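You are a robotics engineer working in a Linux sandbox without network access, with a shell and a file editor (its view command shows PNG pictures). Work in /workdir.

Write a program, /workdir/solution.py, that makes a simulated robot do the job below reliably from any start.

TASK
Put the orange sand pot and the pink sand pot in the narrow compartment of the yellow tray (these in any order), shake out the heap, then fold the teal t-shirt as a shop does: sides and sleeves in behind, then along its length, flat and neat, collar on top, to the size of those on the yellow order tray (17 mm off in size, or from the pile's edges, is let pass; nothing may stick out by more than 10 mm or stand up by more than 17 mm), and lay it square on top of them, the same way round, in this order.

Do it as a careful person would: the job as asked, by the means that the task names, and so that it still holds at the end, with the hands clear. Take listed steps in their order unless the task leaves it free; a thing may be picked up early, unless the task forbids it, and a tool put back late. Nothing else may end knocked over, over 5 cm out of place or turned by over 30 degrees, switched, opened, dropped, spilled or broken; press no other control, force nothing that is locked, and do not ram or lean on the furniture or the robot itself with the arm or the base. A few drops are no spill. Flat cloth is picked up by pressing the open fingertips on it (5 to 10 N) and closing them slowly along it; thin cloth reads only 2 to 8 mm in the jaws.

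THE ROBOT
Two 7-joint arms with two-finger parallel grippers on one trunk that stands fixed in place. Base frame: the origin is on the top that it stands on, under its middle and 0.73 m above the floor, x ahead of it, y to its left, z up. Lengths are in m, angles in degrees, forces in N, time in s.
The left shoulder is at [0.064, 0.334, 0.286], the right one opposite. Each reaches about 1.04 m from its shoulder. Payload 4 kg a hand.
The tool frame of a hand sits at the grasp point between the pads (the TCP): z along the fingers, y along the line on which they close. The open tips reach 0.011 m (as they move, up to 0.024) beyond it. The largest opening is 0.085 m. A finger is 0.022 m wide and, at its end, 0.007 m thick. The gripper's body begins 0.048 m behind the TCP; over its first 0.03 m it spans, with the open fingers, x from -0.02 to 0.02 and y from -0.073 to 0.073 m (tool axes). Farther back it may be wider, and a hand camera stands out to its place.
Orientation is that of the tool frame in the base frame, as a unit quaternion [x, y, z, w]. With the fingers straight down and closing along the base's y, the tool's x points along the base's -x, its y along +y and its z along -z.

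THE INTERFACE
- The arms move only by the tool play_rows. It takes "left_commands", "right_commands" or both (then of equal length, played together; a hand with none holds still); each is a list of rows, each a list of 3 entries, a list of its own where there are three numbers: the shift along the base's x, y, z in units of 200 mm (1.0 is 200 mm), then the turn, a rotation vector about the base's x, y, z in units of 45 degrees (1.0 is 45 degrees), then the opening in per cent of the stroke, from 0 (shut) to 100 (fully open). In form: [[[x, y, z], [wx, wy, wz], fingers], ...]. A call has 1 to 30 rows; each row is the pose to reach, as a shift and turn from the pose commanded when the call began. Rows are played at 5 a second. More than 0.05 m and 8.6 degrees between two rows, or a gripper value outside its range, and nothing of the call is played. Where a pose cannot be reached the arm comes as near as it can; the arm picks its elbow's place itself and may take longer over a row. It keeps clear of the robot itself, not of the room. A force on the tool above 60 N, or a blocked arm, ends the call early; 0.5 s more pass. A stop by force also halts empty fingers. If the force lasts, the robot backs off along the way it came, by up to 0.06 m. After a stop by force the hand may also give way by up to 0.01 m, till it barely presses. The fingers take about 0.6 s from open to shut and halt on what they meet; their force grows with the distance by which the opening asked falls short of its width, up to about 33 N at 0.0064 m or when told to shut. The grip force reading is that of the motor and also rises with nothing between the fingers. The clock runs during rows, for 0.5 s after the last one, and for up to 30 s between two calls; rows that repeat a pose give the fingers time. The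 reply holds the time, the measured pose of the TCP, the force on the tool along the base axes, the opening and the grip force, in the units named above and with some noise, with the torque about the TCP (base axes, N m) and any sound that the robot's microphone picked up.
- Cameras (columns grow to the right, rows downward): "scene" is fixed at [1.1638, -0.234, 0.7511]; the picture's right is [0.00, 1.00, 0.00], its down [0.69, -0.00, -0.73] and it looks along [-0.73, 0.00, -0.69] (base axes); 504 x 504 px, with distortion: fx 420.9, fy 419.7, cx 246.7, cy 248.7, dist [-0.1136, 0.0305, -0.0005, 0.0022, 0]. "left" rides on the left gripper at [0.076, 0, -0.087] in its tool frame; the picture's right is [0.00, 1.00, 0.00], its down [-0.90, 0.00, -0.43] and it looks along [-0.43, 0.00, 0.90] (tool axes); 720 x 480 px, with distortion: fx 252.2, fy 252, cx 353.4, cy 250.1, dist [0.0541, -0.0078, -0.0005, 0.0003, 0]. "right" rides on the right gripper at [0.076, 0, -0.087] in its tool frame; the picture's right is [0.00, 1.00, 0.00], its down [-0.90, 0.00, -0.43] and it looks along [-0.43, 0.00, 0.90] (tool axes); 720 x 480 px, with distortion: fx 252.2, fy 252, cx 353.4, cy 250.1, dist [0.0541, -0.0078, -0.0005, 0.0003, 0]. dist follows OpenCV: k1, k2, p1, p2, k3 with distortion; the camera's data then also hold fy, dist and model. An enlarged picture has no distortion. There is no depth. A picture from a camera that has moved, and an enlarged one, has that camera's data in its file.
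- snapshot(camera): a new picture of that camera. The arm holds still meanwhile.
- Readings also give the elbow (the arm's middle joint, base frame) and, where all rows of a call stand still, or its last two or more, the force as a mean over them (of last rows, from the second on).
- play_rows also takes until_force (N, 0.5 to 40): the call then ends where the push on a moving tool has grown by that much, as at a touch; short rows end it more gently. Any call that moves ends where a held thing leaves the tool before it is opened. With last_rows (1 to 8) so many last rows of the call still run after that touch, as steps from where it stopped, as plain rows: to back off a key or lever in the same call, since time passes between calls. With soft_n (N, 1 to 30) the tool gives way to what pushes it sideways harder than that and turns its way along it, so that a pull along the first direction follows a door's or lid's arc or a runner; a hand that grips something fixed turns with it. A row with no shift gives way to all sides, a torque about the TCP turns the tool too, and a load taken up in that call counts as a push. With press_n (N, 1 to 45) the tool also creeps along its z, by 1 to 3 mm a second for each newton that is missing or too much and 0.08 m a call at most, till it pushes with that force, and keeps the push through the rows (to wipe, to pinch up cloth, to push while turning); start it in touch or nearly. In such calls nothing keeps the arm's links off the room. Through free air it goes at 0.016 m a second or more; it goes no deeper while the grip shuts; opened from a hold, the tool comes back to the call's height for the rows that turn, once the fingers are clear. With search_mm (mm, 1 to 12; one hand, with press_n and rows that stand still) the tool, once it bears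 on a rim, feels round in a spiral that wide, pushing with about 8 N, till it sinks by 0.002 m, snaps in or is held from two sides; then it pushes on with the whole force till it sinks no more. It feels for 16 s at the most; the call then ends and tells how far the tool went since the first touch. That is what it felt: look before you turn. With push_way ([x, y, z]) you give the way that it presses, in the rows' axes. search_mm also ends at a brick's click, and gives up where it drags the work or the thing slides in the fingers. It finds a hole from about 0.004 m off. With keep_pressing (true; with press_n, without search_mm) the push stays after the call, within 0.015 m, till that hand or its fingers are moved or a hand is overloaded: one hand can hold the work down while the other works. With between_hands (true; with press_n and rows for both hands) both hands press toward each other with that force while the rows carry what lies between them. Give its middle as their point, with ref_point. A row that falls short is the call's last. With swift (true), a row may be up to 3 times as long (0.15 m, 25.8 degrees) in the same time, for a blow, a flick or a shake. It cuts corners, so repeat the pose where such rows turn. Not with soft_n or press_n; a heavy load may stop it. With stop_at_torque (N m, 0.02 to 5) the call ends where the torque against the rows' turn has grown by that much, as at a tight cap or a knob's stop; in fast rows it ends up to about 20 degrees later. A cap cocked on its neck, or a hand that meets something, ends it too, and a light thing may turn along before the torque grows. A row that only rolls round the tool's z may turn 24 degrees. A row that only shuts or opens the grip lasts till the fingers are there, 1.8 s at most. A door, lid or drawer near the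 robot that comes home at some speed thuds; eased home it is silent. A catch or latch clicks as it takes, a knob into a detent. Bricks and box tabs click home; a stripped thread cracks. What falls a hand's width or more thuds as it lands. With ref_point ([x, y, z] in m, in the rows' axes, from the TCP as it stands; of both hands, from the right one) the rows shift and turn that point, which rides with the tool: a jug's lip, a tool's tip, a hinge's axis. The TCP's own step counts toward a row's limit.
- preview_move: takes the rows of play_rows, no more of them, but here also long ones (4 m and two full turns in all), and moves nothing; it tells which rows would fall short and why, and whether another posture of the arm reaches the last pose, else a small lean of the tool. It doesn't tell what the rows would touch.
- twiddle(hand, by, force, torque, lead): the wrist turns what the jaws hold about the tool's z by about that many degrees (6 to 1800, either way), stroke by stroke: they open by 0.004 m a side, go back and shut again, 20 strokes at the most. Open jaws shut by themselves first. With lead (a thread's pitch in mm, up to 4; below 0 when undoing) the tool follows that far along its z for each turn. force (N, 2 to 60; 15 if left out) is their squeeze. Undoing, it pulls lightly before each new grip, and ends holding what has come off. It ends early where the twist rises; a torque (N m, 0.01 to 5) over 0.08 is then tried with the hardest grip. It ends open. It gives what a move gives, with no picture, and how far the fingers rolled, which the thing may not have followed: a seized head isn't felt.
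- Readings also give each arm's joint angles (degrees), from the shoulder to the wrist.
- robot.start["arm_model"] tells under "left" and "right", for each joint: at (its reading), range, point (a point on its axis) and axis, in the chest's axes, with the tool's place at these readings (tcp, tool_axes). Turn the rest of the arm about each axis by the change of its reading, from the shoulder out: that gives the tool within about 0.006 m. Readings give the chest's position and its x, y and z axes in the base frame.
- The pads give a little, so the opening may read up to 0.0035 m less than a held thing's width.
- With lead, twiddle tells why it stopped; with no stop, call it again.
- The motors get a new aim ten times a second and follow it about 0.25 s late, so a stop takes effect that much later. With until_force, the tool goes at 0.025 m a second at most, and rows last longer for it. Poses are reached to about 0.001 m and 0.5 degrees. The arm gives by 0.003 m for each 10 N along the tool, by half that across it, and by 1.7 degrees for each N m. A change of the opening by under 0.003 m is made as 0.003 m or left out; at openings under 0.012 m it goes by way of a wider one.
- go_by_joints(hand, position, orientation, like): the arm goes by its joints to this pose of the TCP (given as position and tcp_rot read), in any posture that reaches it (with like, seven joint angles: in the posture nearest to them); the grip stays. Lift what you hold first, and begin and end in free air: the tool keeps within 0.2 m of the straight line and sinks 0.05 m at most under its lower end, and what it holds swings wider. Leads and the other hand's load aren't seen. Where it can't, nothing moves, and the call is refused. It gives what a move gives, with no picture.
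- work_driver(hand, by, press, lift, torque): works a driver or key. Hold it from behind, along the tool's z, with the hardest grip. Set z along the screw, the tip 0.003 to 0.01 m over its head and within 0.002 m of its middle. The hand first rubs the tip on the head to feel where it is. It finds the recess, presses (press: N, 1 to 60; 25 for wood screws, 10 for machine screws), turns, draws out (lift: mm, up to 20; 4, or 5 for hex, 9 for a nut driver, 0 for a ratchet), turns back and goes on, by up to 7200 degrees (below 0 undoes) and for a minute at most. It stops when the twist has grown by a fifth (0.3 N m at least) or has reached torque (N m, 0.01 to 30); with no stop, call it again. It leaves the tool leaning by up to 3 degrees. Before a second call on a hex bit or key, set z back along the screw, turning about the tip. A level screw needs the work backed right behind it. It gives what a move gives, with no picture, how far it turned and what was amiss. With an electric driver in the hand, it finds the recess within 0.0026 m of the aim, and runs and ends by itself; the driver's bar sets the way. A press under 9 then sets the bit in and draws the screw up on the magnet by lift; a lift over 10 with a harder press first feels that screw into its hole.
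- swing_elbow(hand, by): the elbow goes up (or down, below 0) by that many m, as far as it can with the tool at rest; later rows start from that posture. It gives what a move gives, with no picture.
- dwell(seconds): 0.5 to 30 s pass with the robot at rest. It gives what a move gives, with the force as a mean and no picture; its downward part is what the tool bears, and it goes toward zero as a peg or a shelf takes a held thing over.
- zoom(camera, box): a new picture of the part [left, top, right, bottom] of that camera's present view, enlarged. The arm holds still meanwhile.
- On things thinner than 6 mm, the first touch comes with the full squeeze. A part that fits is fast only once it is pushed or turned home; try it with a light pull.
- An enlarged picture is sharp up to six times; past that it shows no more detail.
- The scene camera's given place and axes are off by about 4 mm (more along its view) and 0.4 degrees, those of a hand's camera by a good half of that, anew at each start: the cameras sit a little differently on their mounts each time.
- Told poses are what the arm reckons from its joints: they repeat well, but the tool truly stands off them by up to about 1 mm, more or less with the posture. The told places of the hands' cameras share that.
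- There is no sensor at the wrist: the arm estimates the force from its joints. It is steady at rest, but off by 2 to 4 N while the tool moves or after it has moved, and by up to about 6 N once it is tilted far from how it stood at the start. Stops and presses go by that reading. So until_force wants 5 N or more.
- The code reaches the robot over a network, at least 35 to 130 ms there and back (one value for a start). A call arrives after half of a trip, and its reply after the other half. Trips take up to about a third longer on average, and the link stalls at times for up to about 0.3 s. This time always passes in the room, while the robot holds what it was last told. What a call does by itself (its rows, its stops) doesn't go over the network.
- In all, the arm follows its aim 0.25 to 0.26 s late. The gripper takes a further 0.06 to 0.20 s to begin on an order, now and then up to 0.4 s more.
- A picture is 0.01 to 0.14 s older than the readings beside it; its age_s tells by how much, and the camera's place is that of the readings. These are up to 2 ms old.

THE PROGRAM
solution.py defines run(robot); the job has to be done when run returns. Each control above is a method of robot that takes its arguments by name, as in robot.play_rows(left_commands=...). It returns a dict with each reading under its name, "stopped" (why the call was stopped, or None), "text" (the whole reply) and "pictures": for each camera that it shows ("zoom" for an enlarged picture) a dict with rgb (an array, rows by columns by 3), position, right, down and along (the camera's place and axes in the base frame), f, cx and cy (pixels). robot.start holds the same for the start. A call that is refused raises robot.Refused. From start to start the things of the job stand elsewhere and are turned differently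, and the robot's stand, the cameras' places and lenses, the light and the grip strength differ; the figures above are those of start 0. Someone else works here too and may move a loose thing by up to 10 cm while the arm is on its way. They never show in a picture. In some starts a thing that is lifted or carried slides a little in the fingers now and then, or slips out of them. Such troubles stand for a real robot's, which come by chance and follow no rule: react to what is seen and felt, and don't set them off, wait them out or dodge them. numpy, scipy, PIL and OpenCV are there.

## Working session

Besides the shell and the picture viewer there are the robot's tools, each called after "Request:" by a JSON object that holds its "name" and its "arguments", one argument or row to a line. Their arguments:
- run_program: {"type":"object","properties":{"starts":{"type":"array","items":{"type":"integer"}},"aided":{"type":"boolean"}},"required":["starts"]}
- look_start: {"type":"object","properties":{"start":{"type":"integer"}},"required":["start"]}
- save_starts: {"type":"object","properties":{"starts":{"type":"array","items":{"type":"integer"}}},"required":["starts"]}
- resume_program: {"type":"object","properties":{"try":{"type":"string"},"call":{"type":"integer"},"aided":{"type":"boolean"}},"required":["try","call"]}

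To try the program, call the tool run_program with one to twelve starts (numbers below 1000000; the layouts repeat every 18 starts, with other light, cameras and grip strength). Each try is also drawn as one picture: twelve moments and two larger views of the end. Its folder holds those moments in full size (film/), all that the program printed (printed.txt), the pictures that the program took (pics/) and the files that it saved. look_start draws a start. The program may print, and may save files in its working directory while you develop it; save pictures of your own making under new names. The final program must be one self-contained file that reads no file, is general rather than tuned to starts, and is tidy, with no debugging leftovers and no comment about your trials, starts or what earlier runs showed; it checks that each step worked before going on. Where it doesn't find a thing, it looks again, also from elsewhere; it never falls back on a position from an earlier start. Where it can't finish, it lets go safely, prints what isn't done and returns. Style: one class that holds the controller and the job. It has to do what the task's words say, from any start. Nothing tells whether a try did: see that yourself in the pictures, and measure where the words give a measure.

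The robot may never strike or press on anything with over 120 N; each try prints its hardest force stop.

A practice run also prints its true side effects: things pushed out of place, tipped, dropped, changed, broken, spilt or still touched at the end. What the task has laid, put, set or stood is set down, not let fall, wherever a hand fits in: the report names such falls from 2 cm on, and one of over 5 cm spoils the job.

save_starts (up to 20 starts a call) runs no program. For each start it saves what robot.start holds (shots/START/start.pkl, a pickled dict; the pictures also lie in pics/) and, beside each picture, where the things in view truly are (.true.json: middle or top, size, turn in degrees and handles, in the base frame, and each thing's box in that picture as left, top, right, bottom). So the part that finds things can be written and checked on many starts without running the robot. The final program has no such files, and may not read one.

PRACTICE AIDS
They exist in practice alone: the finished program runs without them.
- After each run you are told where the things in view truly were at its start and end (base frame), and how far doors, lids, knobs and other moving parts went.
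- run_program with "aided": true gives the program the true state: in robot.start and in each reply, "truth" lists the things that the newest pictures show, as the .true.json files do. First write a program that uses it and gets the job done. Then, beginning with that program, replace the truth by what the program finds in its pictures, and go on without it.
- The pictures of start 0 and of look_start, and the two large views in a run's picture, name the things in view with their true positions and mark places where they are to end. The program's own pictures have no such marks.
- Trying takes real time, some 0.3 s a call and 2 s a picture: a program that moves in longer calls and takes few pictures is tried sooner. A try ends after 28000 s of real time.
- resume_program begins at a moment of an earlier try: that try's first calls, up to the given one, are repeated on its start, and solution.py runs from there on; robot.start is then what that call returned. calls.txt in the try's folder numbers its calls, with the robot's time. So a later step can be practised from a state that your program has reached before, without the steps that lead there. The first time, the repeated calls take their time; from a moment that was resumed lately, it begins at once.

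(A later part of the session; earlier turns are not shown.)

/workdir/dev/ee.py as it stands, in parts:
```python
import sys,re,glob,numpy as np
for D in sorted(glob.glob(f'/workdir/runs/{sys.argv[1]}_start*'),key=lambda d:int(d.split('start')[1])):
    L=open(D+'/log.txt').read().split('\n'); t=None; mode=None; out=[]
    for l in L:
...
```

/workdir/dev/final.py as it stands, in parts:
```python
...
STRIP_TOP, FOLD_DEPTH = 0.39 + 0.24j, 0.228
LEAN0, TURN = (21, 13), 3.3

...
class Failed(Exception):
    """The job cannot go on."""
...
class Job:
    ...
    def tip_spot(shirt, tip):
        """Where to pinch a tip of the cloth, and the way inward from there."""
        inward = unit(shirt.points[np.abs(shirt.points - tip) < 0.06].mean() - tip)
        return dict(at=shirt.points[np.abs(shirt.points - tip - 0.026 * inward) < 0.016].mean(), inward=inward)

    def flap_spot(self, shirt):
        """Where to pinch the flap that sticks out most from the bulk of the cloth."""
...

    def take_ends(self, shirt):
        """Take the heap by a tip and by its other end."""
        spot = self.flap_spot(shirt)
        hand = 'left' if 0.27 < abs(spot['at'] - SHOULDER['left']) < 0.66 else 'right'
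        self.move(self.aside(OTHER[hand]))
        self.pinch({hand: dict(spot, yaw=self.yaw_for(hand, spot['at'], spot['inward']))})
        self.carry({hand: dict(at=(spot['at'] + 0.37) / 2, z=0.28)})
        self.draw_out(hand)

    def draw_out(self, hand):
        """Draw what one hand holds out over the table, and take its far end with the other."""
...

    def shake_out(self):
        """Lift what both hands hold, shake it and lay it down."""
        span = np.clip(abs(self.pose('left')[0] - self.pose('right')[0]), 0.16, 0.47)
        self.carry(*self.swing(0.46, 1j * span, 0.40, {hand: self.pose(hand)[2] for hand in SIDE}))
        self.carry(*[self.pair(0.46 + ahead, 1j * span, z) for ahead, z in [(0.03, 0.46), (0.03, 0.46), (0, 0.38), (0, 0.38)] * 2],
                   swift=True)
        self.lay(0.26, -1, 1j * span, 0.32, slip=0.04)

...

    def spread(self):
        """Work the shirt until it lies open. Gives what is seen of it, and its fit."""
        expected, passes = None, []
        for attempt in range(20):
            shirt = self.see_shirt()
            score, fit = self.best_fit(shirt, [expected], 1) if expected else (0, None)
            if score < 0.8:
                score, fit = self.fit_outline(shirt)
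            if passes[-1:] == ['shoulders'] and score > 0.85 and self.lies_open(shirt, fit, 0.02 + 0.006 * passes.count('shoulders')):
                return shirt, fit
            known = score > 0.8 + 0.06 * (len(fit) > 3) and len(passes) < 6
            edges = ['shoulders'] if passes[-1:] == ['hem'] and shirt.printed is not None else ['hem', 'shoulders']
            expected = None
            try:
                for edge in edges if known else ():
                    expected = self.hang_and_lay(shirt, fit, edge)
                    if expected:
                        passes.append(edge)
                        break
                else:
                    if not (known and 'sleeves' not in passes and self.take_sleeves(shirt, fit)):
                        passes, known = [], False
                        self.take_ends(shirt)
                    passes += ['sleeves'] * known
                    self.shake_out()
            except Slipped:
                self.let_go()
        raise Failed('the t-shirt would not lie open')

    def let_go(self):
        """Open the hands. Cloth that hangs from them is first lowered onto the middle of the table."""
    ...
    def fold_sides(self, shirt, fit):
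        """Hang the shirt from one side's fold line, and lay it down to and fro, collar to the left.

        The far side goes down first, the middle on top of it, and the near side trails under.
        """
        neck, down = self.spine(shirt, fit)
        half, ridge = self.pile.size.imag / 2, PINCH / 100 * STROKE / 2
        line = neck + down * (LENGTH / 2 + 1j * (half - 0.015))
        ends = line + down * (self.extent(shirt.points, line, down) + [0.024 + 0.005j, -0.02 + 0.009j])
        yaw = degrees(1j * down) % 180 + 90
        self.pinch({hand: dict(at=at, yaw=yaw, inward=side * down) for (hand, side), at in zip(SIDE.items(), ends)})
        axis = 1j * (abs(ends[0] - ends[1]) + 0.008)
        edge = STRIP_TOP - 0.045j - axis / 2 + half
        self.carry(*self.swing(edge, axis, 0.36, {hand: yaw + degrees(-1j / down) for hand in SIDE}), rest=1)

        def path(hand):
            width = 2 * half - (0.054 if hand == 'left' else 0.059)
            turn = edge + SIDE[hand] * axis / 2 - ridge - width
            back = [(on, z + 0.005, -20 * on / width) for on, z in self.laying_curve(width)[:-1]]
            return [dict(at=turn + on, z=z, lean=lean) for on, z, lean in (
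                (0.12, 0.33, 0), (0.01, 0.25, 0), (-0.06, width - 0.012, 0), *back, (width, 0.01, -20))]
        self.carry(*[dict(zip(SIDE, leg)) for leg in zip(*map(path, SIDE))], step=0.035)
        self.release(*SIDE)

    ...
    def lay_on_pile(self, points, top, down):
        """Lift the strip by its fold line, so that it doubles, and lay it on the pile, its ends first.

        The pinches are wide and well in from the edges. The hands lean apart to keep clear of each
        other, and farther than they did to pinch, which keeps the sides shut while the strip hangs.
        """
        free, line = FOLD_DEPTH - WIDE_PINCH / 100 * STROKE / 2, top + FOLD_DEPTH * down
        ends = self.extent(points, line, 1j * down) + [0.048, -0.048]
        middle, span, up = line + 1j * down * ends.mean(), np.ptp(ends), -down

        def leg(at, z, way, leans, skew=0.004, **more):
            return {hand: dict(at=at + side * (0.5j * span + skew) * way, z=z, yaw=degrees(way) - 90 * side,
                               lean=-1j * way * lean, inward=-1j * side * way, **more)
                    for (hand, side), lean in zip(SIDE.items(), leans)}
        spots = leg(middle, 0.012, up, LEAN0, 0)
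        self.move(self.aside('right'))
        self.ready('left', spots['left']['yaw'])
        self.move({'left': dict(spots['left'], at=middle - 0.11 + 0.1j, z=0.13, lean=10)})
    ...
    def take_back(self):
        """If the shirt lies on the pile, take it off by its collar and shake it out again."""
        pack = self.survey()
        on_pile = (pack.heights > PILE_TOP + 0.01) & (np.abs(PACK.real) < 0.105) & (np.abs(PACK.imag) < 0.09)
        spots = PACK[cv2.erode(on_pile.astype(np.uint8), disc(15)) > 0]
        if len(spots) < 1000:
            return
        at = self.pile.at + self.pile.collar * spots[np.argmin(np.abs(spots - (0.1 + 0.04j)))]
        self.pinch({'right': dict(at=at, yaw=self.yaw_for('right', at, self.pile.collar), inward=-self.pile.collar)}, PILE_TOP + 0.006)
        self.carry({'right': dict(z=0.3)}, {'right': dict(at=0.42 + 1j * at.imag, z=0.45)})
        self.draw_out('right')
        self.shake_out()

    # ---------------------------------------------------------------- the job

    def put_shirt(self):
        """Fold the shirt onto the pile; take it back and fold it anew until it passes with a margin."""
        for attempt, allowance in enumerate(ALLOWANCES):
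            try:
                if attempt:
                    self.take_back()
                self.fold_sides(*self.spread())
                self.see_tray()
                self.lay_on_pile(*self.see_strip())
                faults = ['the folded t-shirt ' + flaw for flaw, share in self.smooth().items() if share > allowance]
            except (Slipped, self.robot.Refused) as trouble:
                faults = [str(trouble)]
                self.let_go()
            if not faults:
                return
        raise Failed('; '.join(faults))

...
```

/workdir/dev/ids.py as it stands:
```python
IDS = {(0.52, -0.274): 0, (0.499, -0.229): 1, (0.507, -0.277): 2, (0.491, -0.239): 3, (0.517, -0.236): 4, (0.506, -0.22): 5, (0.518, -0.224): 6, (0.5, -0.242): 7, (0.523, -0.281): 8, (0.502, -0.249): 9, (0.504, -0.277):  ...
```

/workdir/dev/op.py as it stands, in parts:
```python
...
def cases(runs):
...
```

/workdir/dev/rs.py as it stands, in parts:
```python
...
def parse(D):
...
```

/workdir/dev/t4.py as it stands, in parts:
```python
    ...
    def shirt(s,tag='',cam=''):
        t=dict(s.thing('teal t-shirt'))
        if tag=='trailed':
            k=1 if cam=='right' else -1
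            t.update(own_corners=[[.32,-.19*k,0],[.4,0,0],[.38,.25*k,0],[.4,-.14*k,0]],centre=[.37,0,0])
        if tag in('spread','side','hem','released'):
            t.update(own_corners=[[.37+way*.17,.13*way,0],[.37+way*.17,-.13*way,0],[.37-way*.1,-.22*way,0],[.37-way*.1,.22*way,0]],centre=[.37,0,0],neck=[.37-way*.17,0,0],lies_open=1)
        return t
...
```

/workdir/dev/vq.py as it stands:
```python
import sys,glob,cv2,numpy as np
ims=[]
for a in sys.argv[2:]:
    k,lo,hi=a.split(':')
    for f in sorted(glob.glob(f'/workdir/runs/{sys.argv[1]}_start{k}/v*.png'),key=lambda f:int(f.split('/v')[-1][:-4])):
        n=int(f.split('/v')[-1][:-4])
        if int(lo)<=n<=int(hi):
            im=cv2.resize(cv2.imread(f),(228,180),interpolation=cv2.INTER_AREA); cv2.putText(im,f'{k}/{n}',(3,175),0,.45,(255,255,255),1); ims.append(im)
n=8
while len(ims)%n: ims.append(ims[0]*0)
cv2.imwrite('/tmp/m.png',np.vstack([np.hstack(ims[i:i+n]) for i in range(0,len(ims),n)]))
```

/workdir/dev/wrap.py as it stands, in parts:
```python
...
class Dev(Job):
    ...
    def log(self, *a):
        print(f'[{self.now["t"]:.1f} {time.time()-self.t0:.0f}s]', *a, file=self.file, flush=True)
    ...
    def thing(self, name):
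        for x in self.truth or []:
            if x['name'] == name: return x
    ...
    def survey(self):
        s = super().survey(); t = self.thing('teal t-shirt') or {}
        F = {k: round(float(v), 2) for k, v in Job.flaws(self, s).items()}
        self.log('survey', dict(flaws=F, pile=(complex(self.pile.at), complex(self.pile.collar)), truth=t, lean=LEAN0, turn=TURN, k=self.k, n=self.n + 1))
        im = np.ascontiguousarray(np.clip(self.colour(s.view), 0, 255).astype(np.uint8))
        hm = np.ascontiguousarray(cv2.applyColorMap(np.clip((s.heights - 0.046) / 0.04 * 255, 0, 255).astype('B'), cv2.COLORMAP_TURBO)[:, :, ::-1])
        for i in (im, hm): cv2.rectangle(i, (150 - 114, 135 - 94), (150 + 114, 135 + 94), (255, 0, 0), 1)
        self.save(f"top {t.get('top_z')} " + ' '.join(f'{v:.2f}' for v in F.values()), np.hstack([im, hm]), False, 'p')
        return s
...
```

View /tmp/m.png

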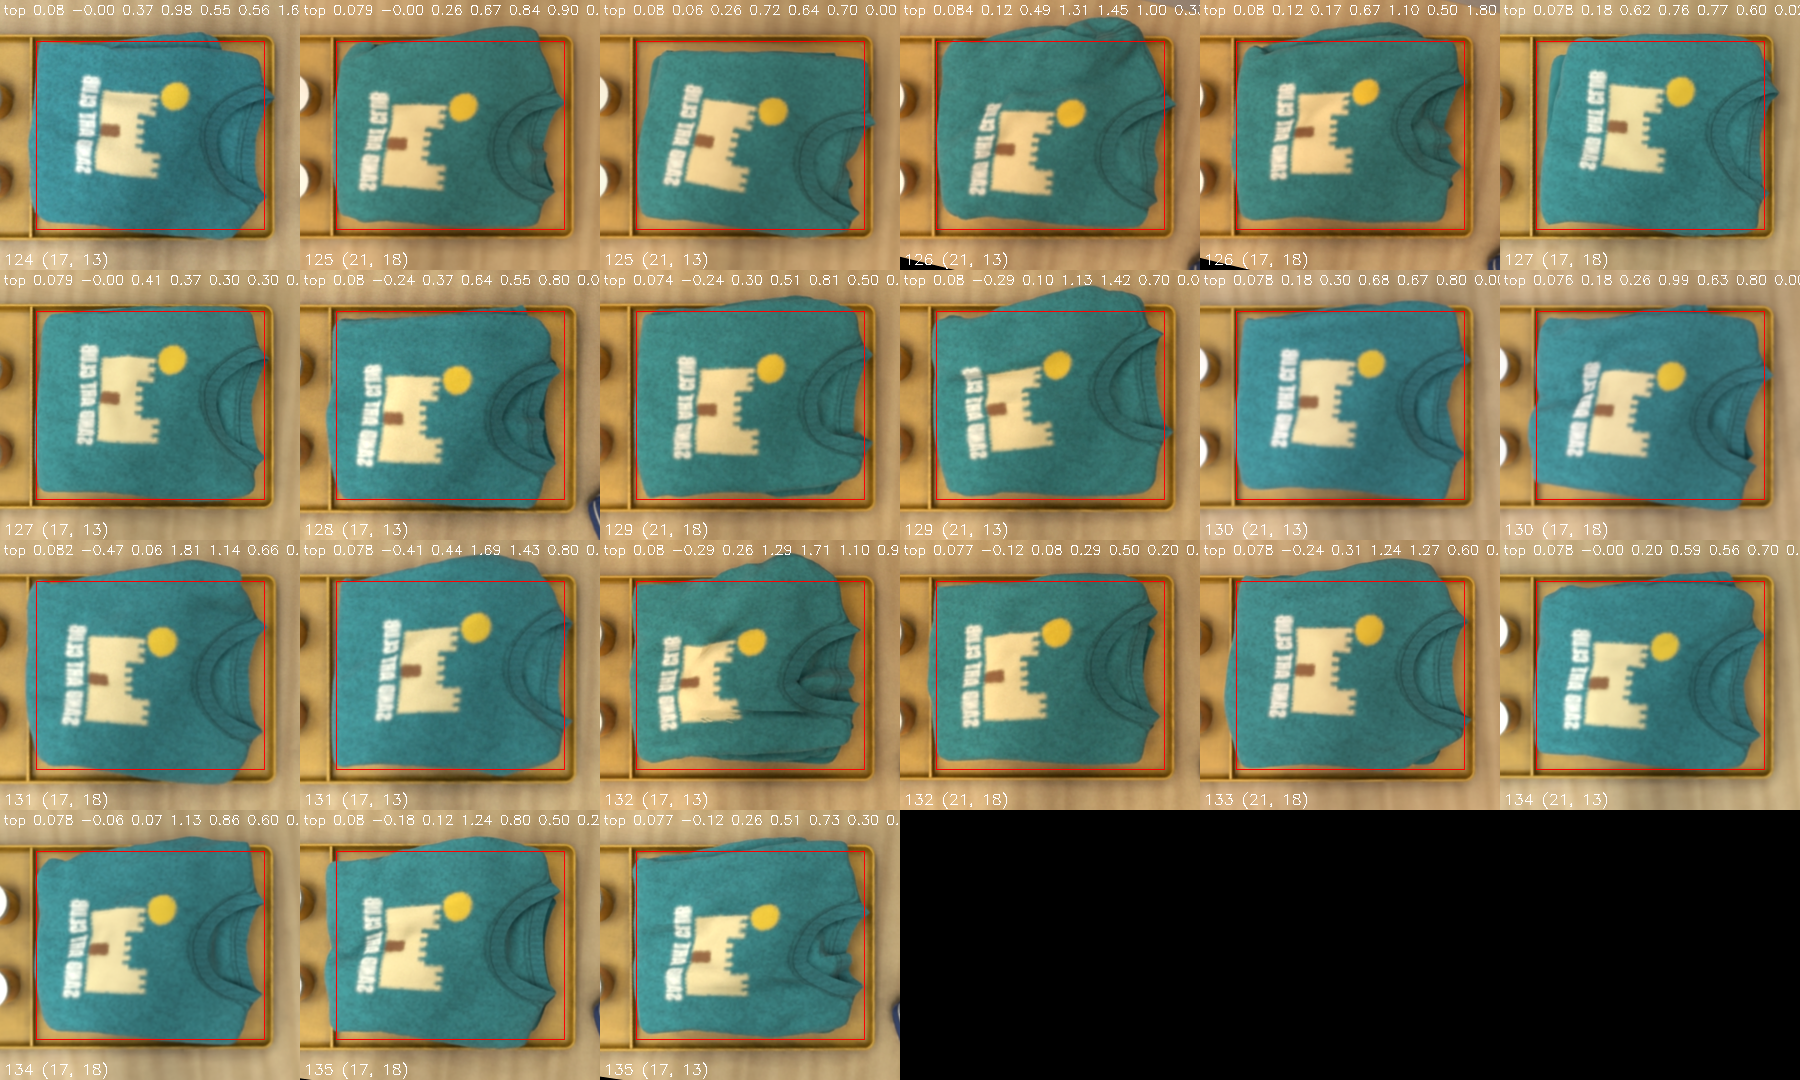

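```bash
cd /workdir/dev; cat > fl.py <<'EOF'
# offline: flap rules after a shake_out
import sys,re,glob,cv2,numpy as np
from final import *
J=Job.__new__(Job); J.tray=SimpleNamespace(near=0.60)
ims=[]
for D in sorted(glob.glob(f'/workdir/runs/{sys.argv[1]}_start*'),key=lambda d:int(d.split('start')[1])):
    L=open(D+'/log.txt').read().split('\n'); t=None; last=None; ends={}; cases=[]
    for i,l in enumerate(L):
        if '] truth' in l: t=eval(l[l.index('{'):l.rindex('}')+1]); tt=float(l[1:].split()[0])
        if '>> ' in l:
            nm=l.split('>> ')[1].split()[0]
            if nm=='take_ends' and last=='shake_out': cases.append((tt,t))
            if nm not in('spread',): last=nm
    import pickle
    fs=sorted(glob.glob(D+'/v*.png'),key=lambda f:int(f.split('/v')[-1][:-4]))
    # order of see_shirt calls
    seq=[];cur=None;last=None
    for l in L:
        if '] truth' in l: t=eval(l[l.index('{'):l.rindex('}')+1])
    print(D[-3:],len(cases),len(fs))
EOF
python3 fl.py 028; sed -n 1,75p /workdir/runs/028_start132/log.txt | cut -c1-170 | grep -v "   move\|   press"; ls /workdir/runs/028_start132/ | head -60; ls /workdir/runs/028_start132/pics | head
```

```text
124 1 13
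125 2 19
126 1 15
127 4 23
128 0 6
129 0 12
130 1 13
131 10 41
132 11 32
133 1 13
134 6 28
135 2 21
[0.0 0s] 6
[11.6 7s] >> put_pots
[14.6 11s] truth {'own_corners': [[0.239, -0.238, 0.001], [0.23, -0.166, 0.001], [0.333, -0.11, 0.001], [0.158, -0.214, 0.001]], 'neck': [0.257, -0.075, 0.005], 'lies_ope
[14.6 11s] tray False namespace(at=np.complex128(0.7690000000000001-0.143j), way=np.complex128(0.9999999999972068j), size=(0.3590000000010001+0.23100000000064236j), near=
[18.0 14s] truth {'own_corners': [[0.239, -0.238, 0.001], [0.23, -0.166, 0.001], [0.333, -0.11, 0.001], [0.158, -0.214, 0.001]], 'neck': [0.257, -0.075, 0.005], 'lies_ope
[19.4 16s] truth {'own_corners': [[0.239, -0.238, 0.001], [0.23, -0.166, 0.001], [0.333, -0.11, 0.001], [0.158, -0.214, 0.001]], 'neck': [0.257, -0.075, 0.005], 'lies_ope
[21.9 19s] truth {'own_corners': [[0.239, -0.238, 0.001], [0.23, -0.166, 0.001], [0.333, -0.11, 0.001], [0.158, -0.214, 0.001]], 'neck': [0.257, -0.075, 0.005], 'lies_ope
[36.1 31s] truth {'own_corners': [[0.239, -0.238, 0.001], [0.23, -0.166, 0.001], [0.333, -0.11, 0.001], [0.158, -0.214, 0.001]], 'neck': [0.257, -0.075, 0.005], 'lies_ope
[36.1 31s] tray False namespace(at=np.complex128(0.7690000000000001-0.143j), way=np.complex128(0.9999999999972068j), size=(0.3590000000010001+0.23100000000064236j), near=
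[39.5 35s] truth {'own_corners': [[0.239, -0.238, 0.001], [0.23, -0.166, 0.001], [0.333, -0.11, 0.001], [0.158, -0.214, 0.001]], 'neck': [0.257, -0.075, 0.005], 'lies_ope
[40.8 37s] truth {'own_corners': [[0.239, -0.238, 0.001], [0.23, -0.166, 0.001], [0.333, -0.11, 0.001], [0.158, -0.214, 0.001]], 'neck': [0.257, -0.075, 0.005], 'lies_ope
[43.4 40s] truth {'own_corners': [[0.239, -0.238, 0.001], [0.23, -0.166, 0.001], [0.333, -0.11, 0.001], [0.158, -0.214, 0.001]], 'neck': [0.257, -0.075, 0.005], 'lies_ope
[57.3 56s] truth {'own_corners': [[0.239, -0.238, 0.001], [0.23, -0.166, 0.001], [0.333, -0.11, 0.001], [0.158, -0.214, 0.001]], 'neck': [0.257, -0.075, 0.005], 'lies_ope
[57.3 56s] tray False namespace(at=np.complex128(0.7690000000000001-0.143j), way=np.complex128(0.9999999999972068j), size=(0.3590000000010001+0.23100000000064236j), near=
[57.3 56s] << put_pots
[57.3 56s] >> spread
[60.6 60s] truth {'own_corners': [[0.239, -0.238, 0.001], [0.23, -0.166, 0.001], [0.333, -0.11, 0.001], [0.158, -0.214, 0.001]], 'neck': [0.257, -0.075, 0.005], 'lies_ope
[60.6 60s] fit 0.598 [0.136, -0.053, 3.028, 1.46, 0.004, 0.293, -0.074]
[60.6 60s] >> take_ends
[64.4 64s] pinch {'left': (0.321-0.115j)} ()
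[87.1 229s] truth {'own_corners': [[0.306, -0.124, 0.002], [0.374, 0.021, 0.016], [0.378, 0.284, 0.008], [0.424, -0.097, 0.016]], 'neck': [0.329, 0.092, 0.035], 'lies_ope
[87.1 229s] pinch {'right': (0.3-0.096j)} ()
[93.6 278s] << take_ends
[93.6 278s] >> shake_out
calls.txt
film
film.png
log.txt
p06.png
p07.png
p35.png
pics
printed.txt
solution.py
v01.png
v02.png
v03.png
v04.png
v05.png
v08.png
v09.png
v10.png
v11.png
v12.png
v13.png
v14.png
v15.png
v16.png
v17.png
v18.png
v19.png
v20.png
v21.png
v22.png
v23.png
v24.png
v25.png
v26.png
v27.png
v28.png
v29.png
v30.png
v31.png
v32.png
v33.png
v34.png
000_left.json
000_left.png
000_right.json
000_right.png
000_scene.json
000_scene.png
007_zoom.json
007_zoom.png
009_zoom.json
009_zoom.png
```

```bash
cd /workdir/dev; python3 vq.py 028 132:8:33 134:15:29 127:11:25
```

```text
(no output)
```

View /tmp/m.png

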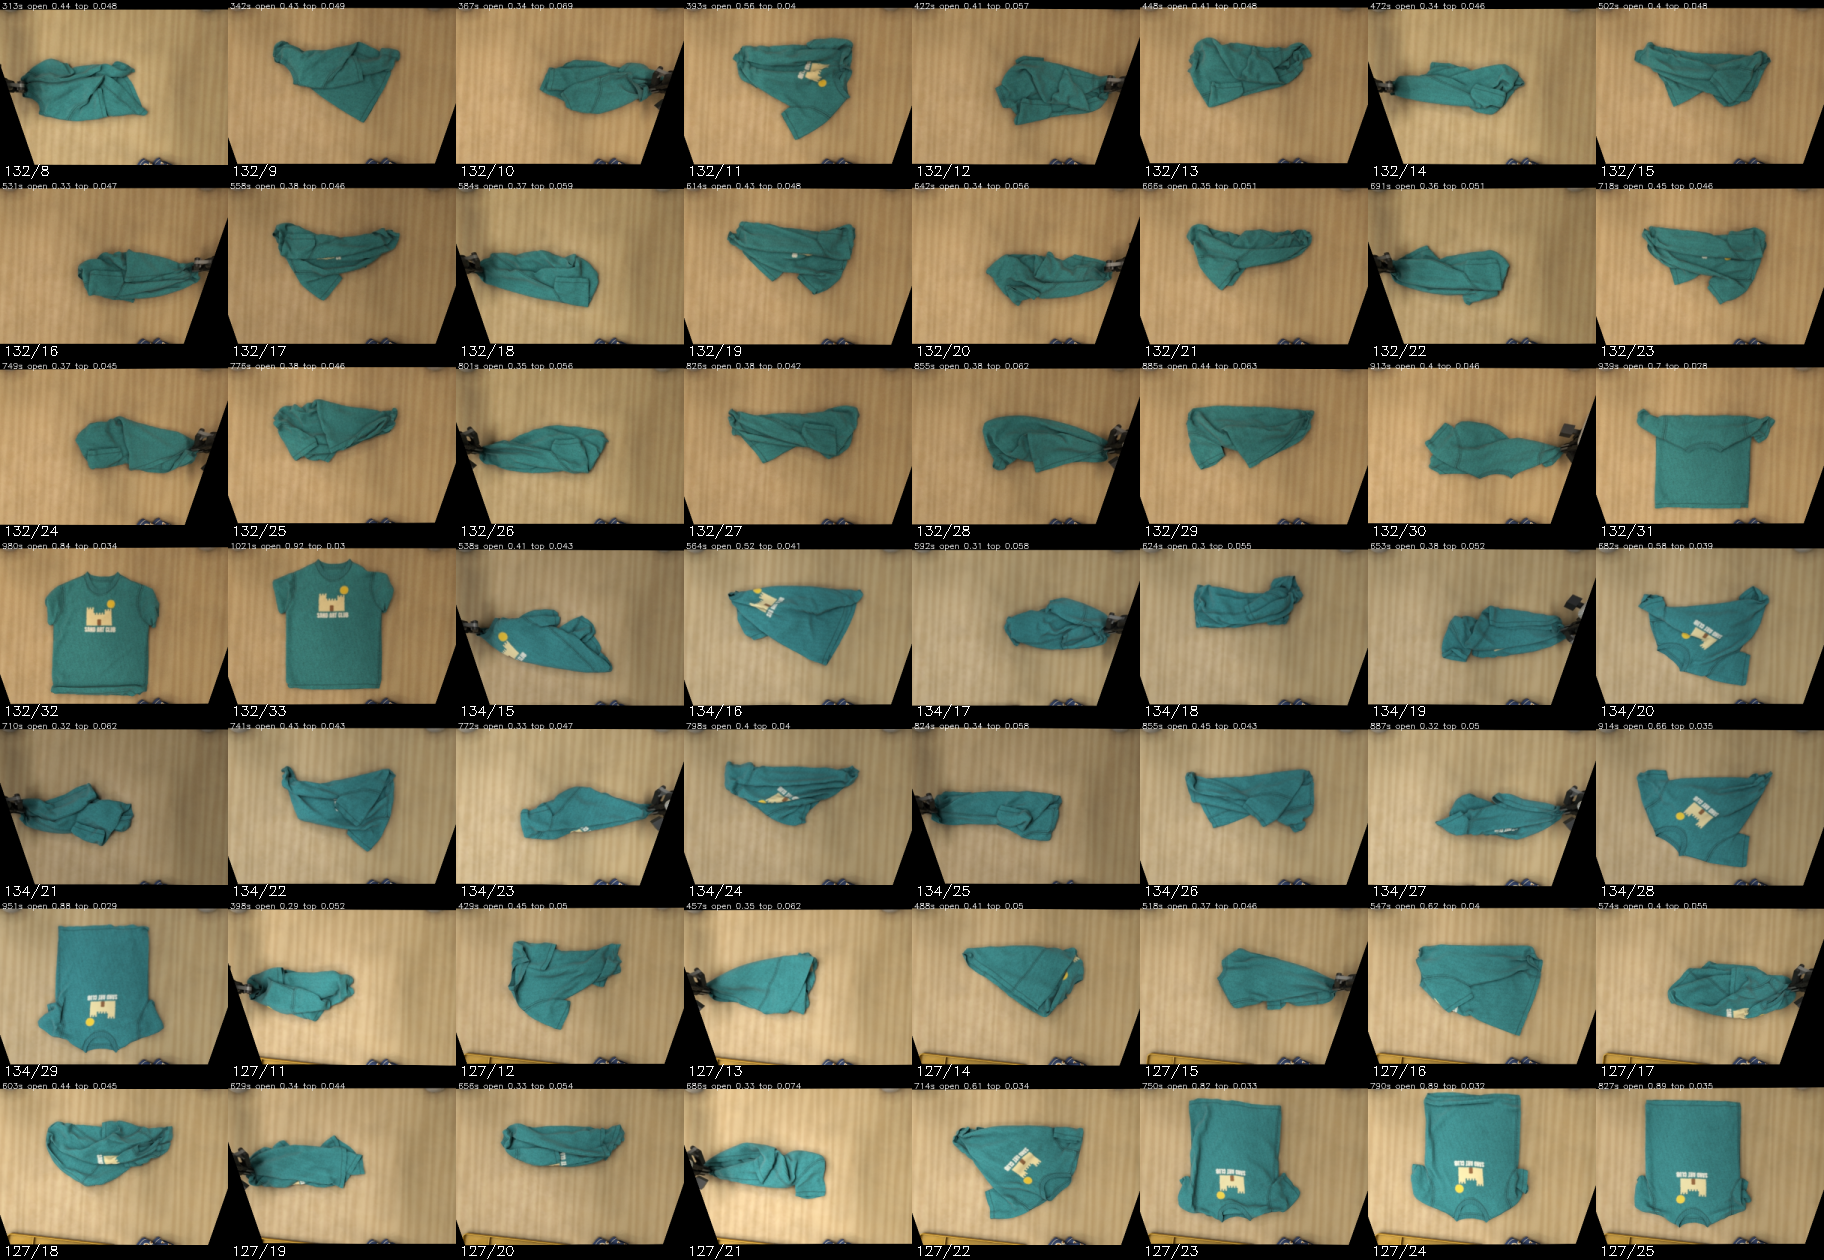

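```bash
cd /workdir/dev; cp final.py final_028.py; python3 - <<'EOF'
s=open('final.py').read()
def rep(a,b):
    global s
    assert s.count(a)==1,(s.count(a),a); s=s.replace(a,b)
rep('''    def take_ends(self, shirt):
        """Take the heap by a tip and by its other end."""
        spot = self.flap_spot(shirt)
''','''    def take_ends(self, shirt, shaken):
        """Take the heap by a tip and by its other end. After a shake, the tip that hung lowest is a free corner."""
        spot = self.tip_spot(shirt, shirt.points[np.argmax(shirt.points.real)]) if shaken else self.flap_spot(shirt)
''')
rep('''    def spread(self):
''','''    def spread(self, shaken):
''')
rep('''                    if expected:
                        passes.append(edge)
                        break
''','''                    if expected:
                        passes.append(edge)
                        break
''')
rep('''                        self.take_ends(shirt)
                    passes += ['sleeves'] * known
                    self.shake_out()
            except Slipped:
                self.let_go()
''','''                        self.take_ends(shirt, shaken)
                    passes += ['sleeves'] * known
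                    self.shake_out()
                shaken = not expected
            except Slipped:
                shaken = False
                self.let_go()
''')
rep('''        """If the shirt lies on the pile, take it off by its collar and shake it out again."""
''','''        """Take the shirt off the pile by its collar and shake it out again. False if it isn't there."""
''')
rep('''        if len(spots) < 1000:
            return
''','''        if len(spots) < 1000:
            return False
''')
rep('''        self.draw_out('right')
        self.shake_out()
''','''        self.draw_out('right')
        self.shake_out()
        return True
''')
rep('''                if attempt:
                    self.take_back()
                self.fold_sides(*self.spread())
''','''                shaken = attempt > 0 and self.take_back()
                self.fold_sides(*self.spread(shaken))
''')
rep("[0.024 + 0.005j, -0.02 + 0.009j]","[0.024 + 0.003j, -0.02 + 0.005j]")
rep("(0.054 if hand == 'left' else 0.059)","(0.061 if hand == 'left' else 0.068)")
rep("LEAN0, TURN = (21, 13), 3.3","LEAN0, TURN, THETA, INSETS = (21, 16), 2.2, 2.5, (0.048, 0.048)")
rep("+ [0.048, -0.048]","+ [INSETS[0], -INSETS[1]]")
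rep("np.ptp(ends), -down\n","np.ptp(ends), -down * np.exp(1j * np.radians(THETA))\n")
open('final.py','w').write(s)
EOF
python3 - <<'EOF'
import numpy as np
down=-1j; print('1j*down',1j*down)
EOF
cat dry2.py; cat t5.py | head -40
```

```text
1j*down (1-0j)

class Dry(Dev):
    def holds(self, *hands): return all(self.grip[h] < 1 for h in hands)
    def move(self, *legs, **kw):
        kw.pop('press_n', None)
        return super().move(*legs, **kw)
    def fake(self, mask, printed=0j):
        mask = (mask > 0).astype(np.uint8)
        view = np.full(MAP_SHAPE + (3,), 100, np.float32); view[mask > 0] = (50, 120, 118)
        return SimpleNamespace(view=view, mask=mask, seen=np.ones_like(mask), points=places(cv2.findNonZero(mask)), printed=np.array([printed]))
    def see_shirt(self, hand='right', at=0.36 + 0j, z=0):
        self.look(hand, at)
        return self.queue.pop(0)
    def put_pots(self): pass
    def see_tray(self, covered=False): self.look('right', self.tray.at - 0.05, 0.40, 10)
    def survey(self):
        for shift in (-0.02 - 0.06j, -0.02 + 0.06j, 0.03): self.look('right', self.pile.at + shift, 0.30, 12)
        cloth = ((np.abs(PACK.real) < 0.114) & (np.abs(PACK.imag) < 0.094)).astype('B')
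        return SimpleNamespace(view=np.full(PACK.shape + (3,), 100, 'f'), cloth=cloth, teal=cloth & (np.abs(PACK + 0.04) > 0.035), heights=cloth * (0.07 + 0.12 * np.abs(PACK)))
    def script(self, k):
        Z = lambda: np.zeros(MAP_SHAPE, np.uint8)
        h = np.array([.35 - .11j, .31 - .08j, .28 - .12j, .24 - .08j, .15 - .13j, .16 - .23j, .28 - .24j, .3 - .16j])
        heap = self.fake(self.paint(Z(), h if k % 2 else 0.487 - 0.322j - h, 1))
        bundle = lambda s: self.fake(self.paint(Z(), np.array([.37 + .27j * s, .43, .39 - .22j * s, .33 - .1j * s]), 1))
        ss = self.fake(self.silhouette([.335, 0, 0 , np.pi, 0, .25, 0], MAP_SHAPE, CELL))
        flat = lambda y=0: self.fake(self.silhouette([.335, y, 0], MAP_SHAPE, CELL), 0.28)
        box = lambda a, b: self.fake(self.paint(Z(), np.array([.303 + 1j * a, .477 + 1j * a, .477 + 1j * b, .303 + 1j * b]), 1))
        rest = [ss, flat(-0.035), flat(-0.01), box(.235, -.205)]
        self.queue = [heap, bundle(1)] + rest + [bundle(-1)] + rest
ALLOWANCES = (0.0, 0.8)
def run(robot, floor=0):
    s = Dry(robot)
    N = [t for t in robot.start['truth'] if t['name'].startswith('narrow')][0]
    v = 1j * np.exp(1j * np.radians(N['yaw']))
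    s.pile = SimpleNamespace(at=complex(*N['top'][:2]) + 0.178 * v, collar=v, size=0.228 + 0.1885j, printed=-0.04)
    s.tray = SimpleNamespace(near=s.pile.at.real - 0.13, at=s.pile.at - 0.04j)
    s.script(0); s.run()
import sys,os; sys.path[:0]=['/workdir','/workdir/dev']; os.chdir('/workdir/tmp')
import solution as S, mock
for i in map(int,sys.argv[1:]):
    print('=====',i); m=mock.Mock(i); S.run(m,0.0); print(m.st['t'],m.n); os.system('grep -E "] pass|SHORT|strip|refit" log.txt | cut -c1-200')
```

```bash
cd /workdir/dev; sed -i 's/lean=LEAN0, turn=TURN/lean=(THETA, INSETS[1]), turn=TURN/' wrap.py
cat > real3.py <<'EOF'

ORDER = [n % 18 for n in range(136, 148)]
ALLOWANCES = (0.0, 0.8)
def run(robot):
    class D(Dev):
        def lay_on_pile(s, *a):
            global THETA, INSETS
            THETA, far = [(2.5, .048), (5, .040), (5, .048), (2.5, .040)][(ORDER.index(me) + s.k) % 4]; s.k += 1
            INSETS = (0.048, far)
            super().lay_on_pile(*a)
        def take_ends(s, *a):
            if s.now['t'] > 700: raise Failed('capped')
            super().take_ends(*a)
    s = D(robot)
    me = IDS[min(IDS, key=lambda k: np.hypot(*(np.array(k) - s.thing('orange sand pot')['centre'][:2])))]
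    s.log(me)
    try: s.run()
    except Exception:
        s.log(traceback.format_exc()); print(traceback.format_exc()[-300:])
EOF
sed 's/THETA, INSETS = (21, 16), 2.2, 2.5, (0.048, 0.048)/THETA, INSETS = (21, 16), 2.2, 5, (0.048, 0.040)/' final.py | cat - wrap.py dry2.py > ../solution.py; python3 t5.py 0 1 4 7 | grep -v "'wall'\|] strip\|] pass\|q7left\|q7right" | cut -c1-250
cat final.py wrap.py ids.py real3.py > ../solution.py; python3 -c "import ast;ast.parse(open('../solution.py').read())"
```

```text
===== 0
  !! 87 ['lay_on_pile', 'carry'] {'arms': (0.025, (25, 16), array([0.71, 0.1 , 0.37]), array([ 0.78, -0.01,  0.36]))}
  !! 219 ['lay_on_pile', 'carry'] {'arms': (0.025, (25, 16), array([0.71, 0.1 , 0.37]), array([ 0.78, -0.01,  0.36]))}
Not done: folding the t-shirt onto the pile (the folded t-shirt stands up).
426.9999999999999 263
===== 1
Not done: folding the t-shirt onto the pile (the folded t-shirt stands up).
423.0 263
===== 4
Not done: folding the t-shirt onto the pile (the folded t-shirt stands up).
421.99999999999994 263
===== 7

Not done: folding the t-shirt onto the pile (the folded t-shirt stands up).
421.2 263
```

```bash
cd /workdir/dev; cat final_028.py wrap.py dry2.py > ../solution.py; python3 t5.py 0 | grep -v "'wall'\|] strip\|] pass\|q7left\|q7right" | cut -c1-250
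cat final.py wrap.py dry2.py > ../solution.py; python3 t5.py 0 | grep -v "'wall'\|] strip\|] pass\|q7left\|q7right" | cut -c1-250; grep -n "arms" mock.py
cat final.py wrap.py ids.py real3.py > ../solution.py
```

```text
===== 0
  !! 87 ['lay_on_pile', 'carry'] {'arms': (0.019, (25, 16), array([0.72, 0.1 , 0.37]), array([ 0.78, -0.01,  0.36]))}
  !! 88 ['lay_on_pile', 'carry'] {'arms': (0.022, (25, 16), array([0.74, 0.09, 0.34]), array([ 0.8 , -0.02,  0.34]))}
  !! 219 ['lay_on_pile', 'carry'] {'arms': (0.019, (25, 16), array([0.72, 0.1 , 0.37]), array([ 0.78, -0.01,  0.36]))}
  !! 220 ['lay_on_pile', 'carry'] {'arms': (0.022, (25, 16), array([0.74, 0.09, 0.34]), array([ 0.8 , -0.02,  0.34]))}
Not done: folding the t-shirt onto the pile (the folded t-shirt stands up).
426.9999999999999 263
===== 0
  !! 87 ['lay_on_pile', 'carry'] {'arms': (0.019, (25, 16), array([0.71, 0.1 , 0.37]), array([ 0.77, -0.01,  0.36]))}
  !! 88 ['lay_on_pile', 'carry'] {'arms': (0.023, (25, 16), array([0.74, 0.09, 0.34]), array([ 0.8 , -0.02,  0.34]))}
  !! 219 ['lay_on_pile', 'carry'] {'arms': (0.019, (25, 16), array([0.71, 0.1 , 0.37]), array([ 0.77, -0.01,  0.36]))}
  !! 220 ['lay_on_pile', 'carry'] {'arms': (0.023, (25, 16), array([0.74, 0.09, 0.34]), array([ 0.8 , -0.02,  0.34]))}
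Not done: folding the t-shirt onto the pile (the folded t-shirt stands up).
426.9999999999999 263
56:            if D.min() < worst: worst = D.min(); warn['arms'] = (round(float(worst), 3), tuple(int(v) for v in np.unravel_index(D.argmin(), D.shape)), a[16].round(2), b[16].round(2))
```

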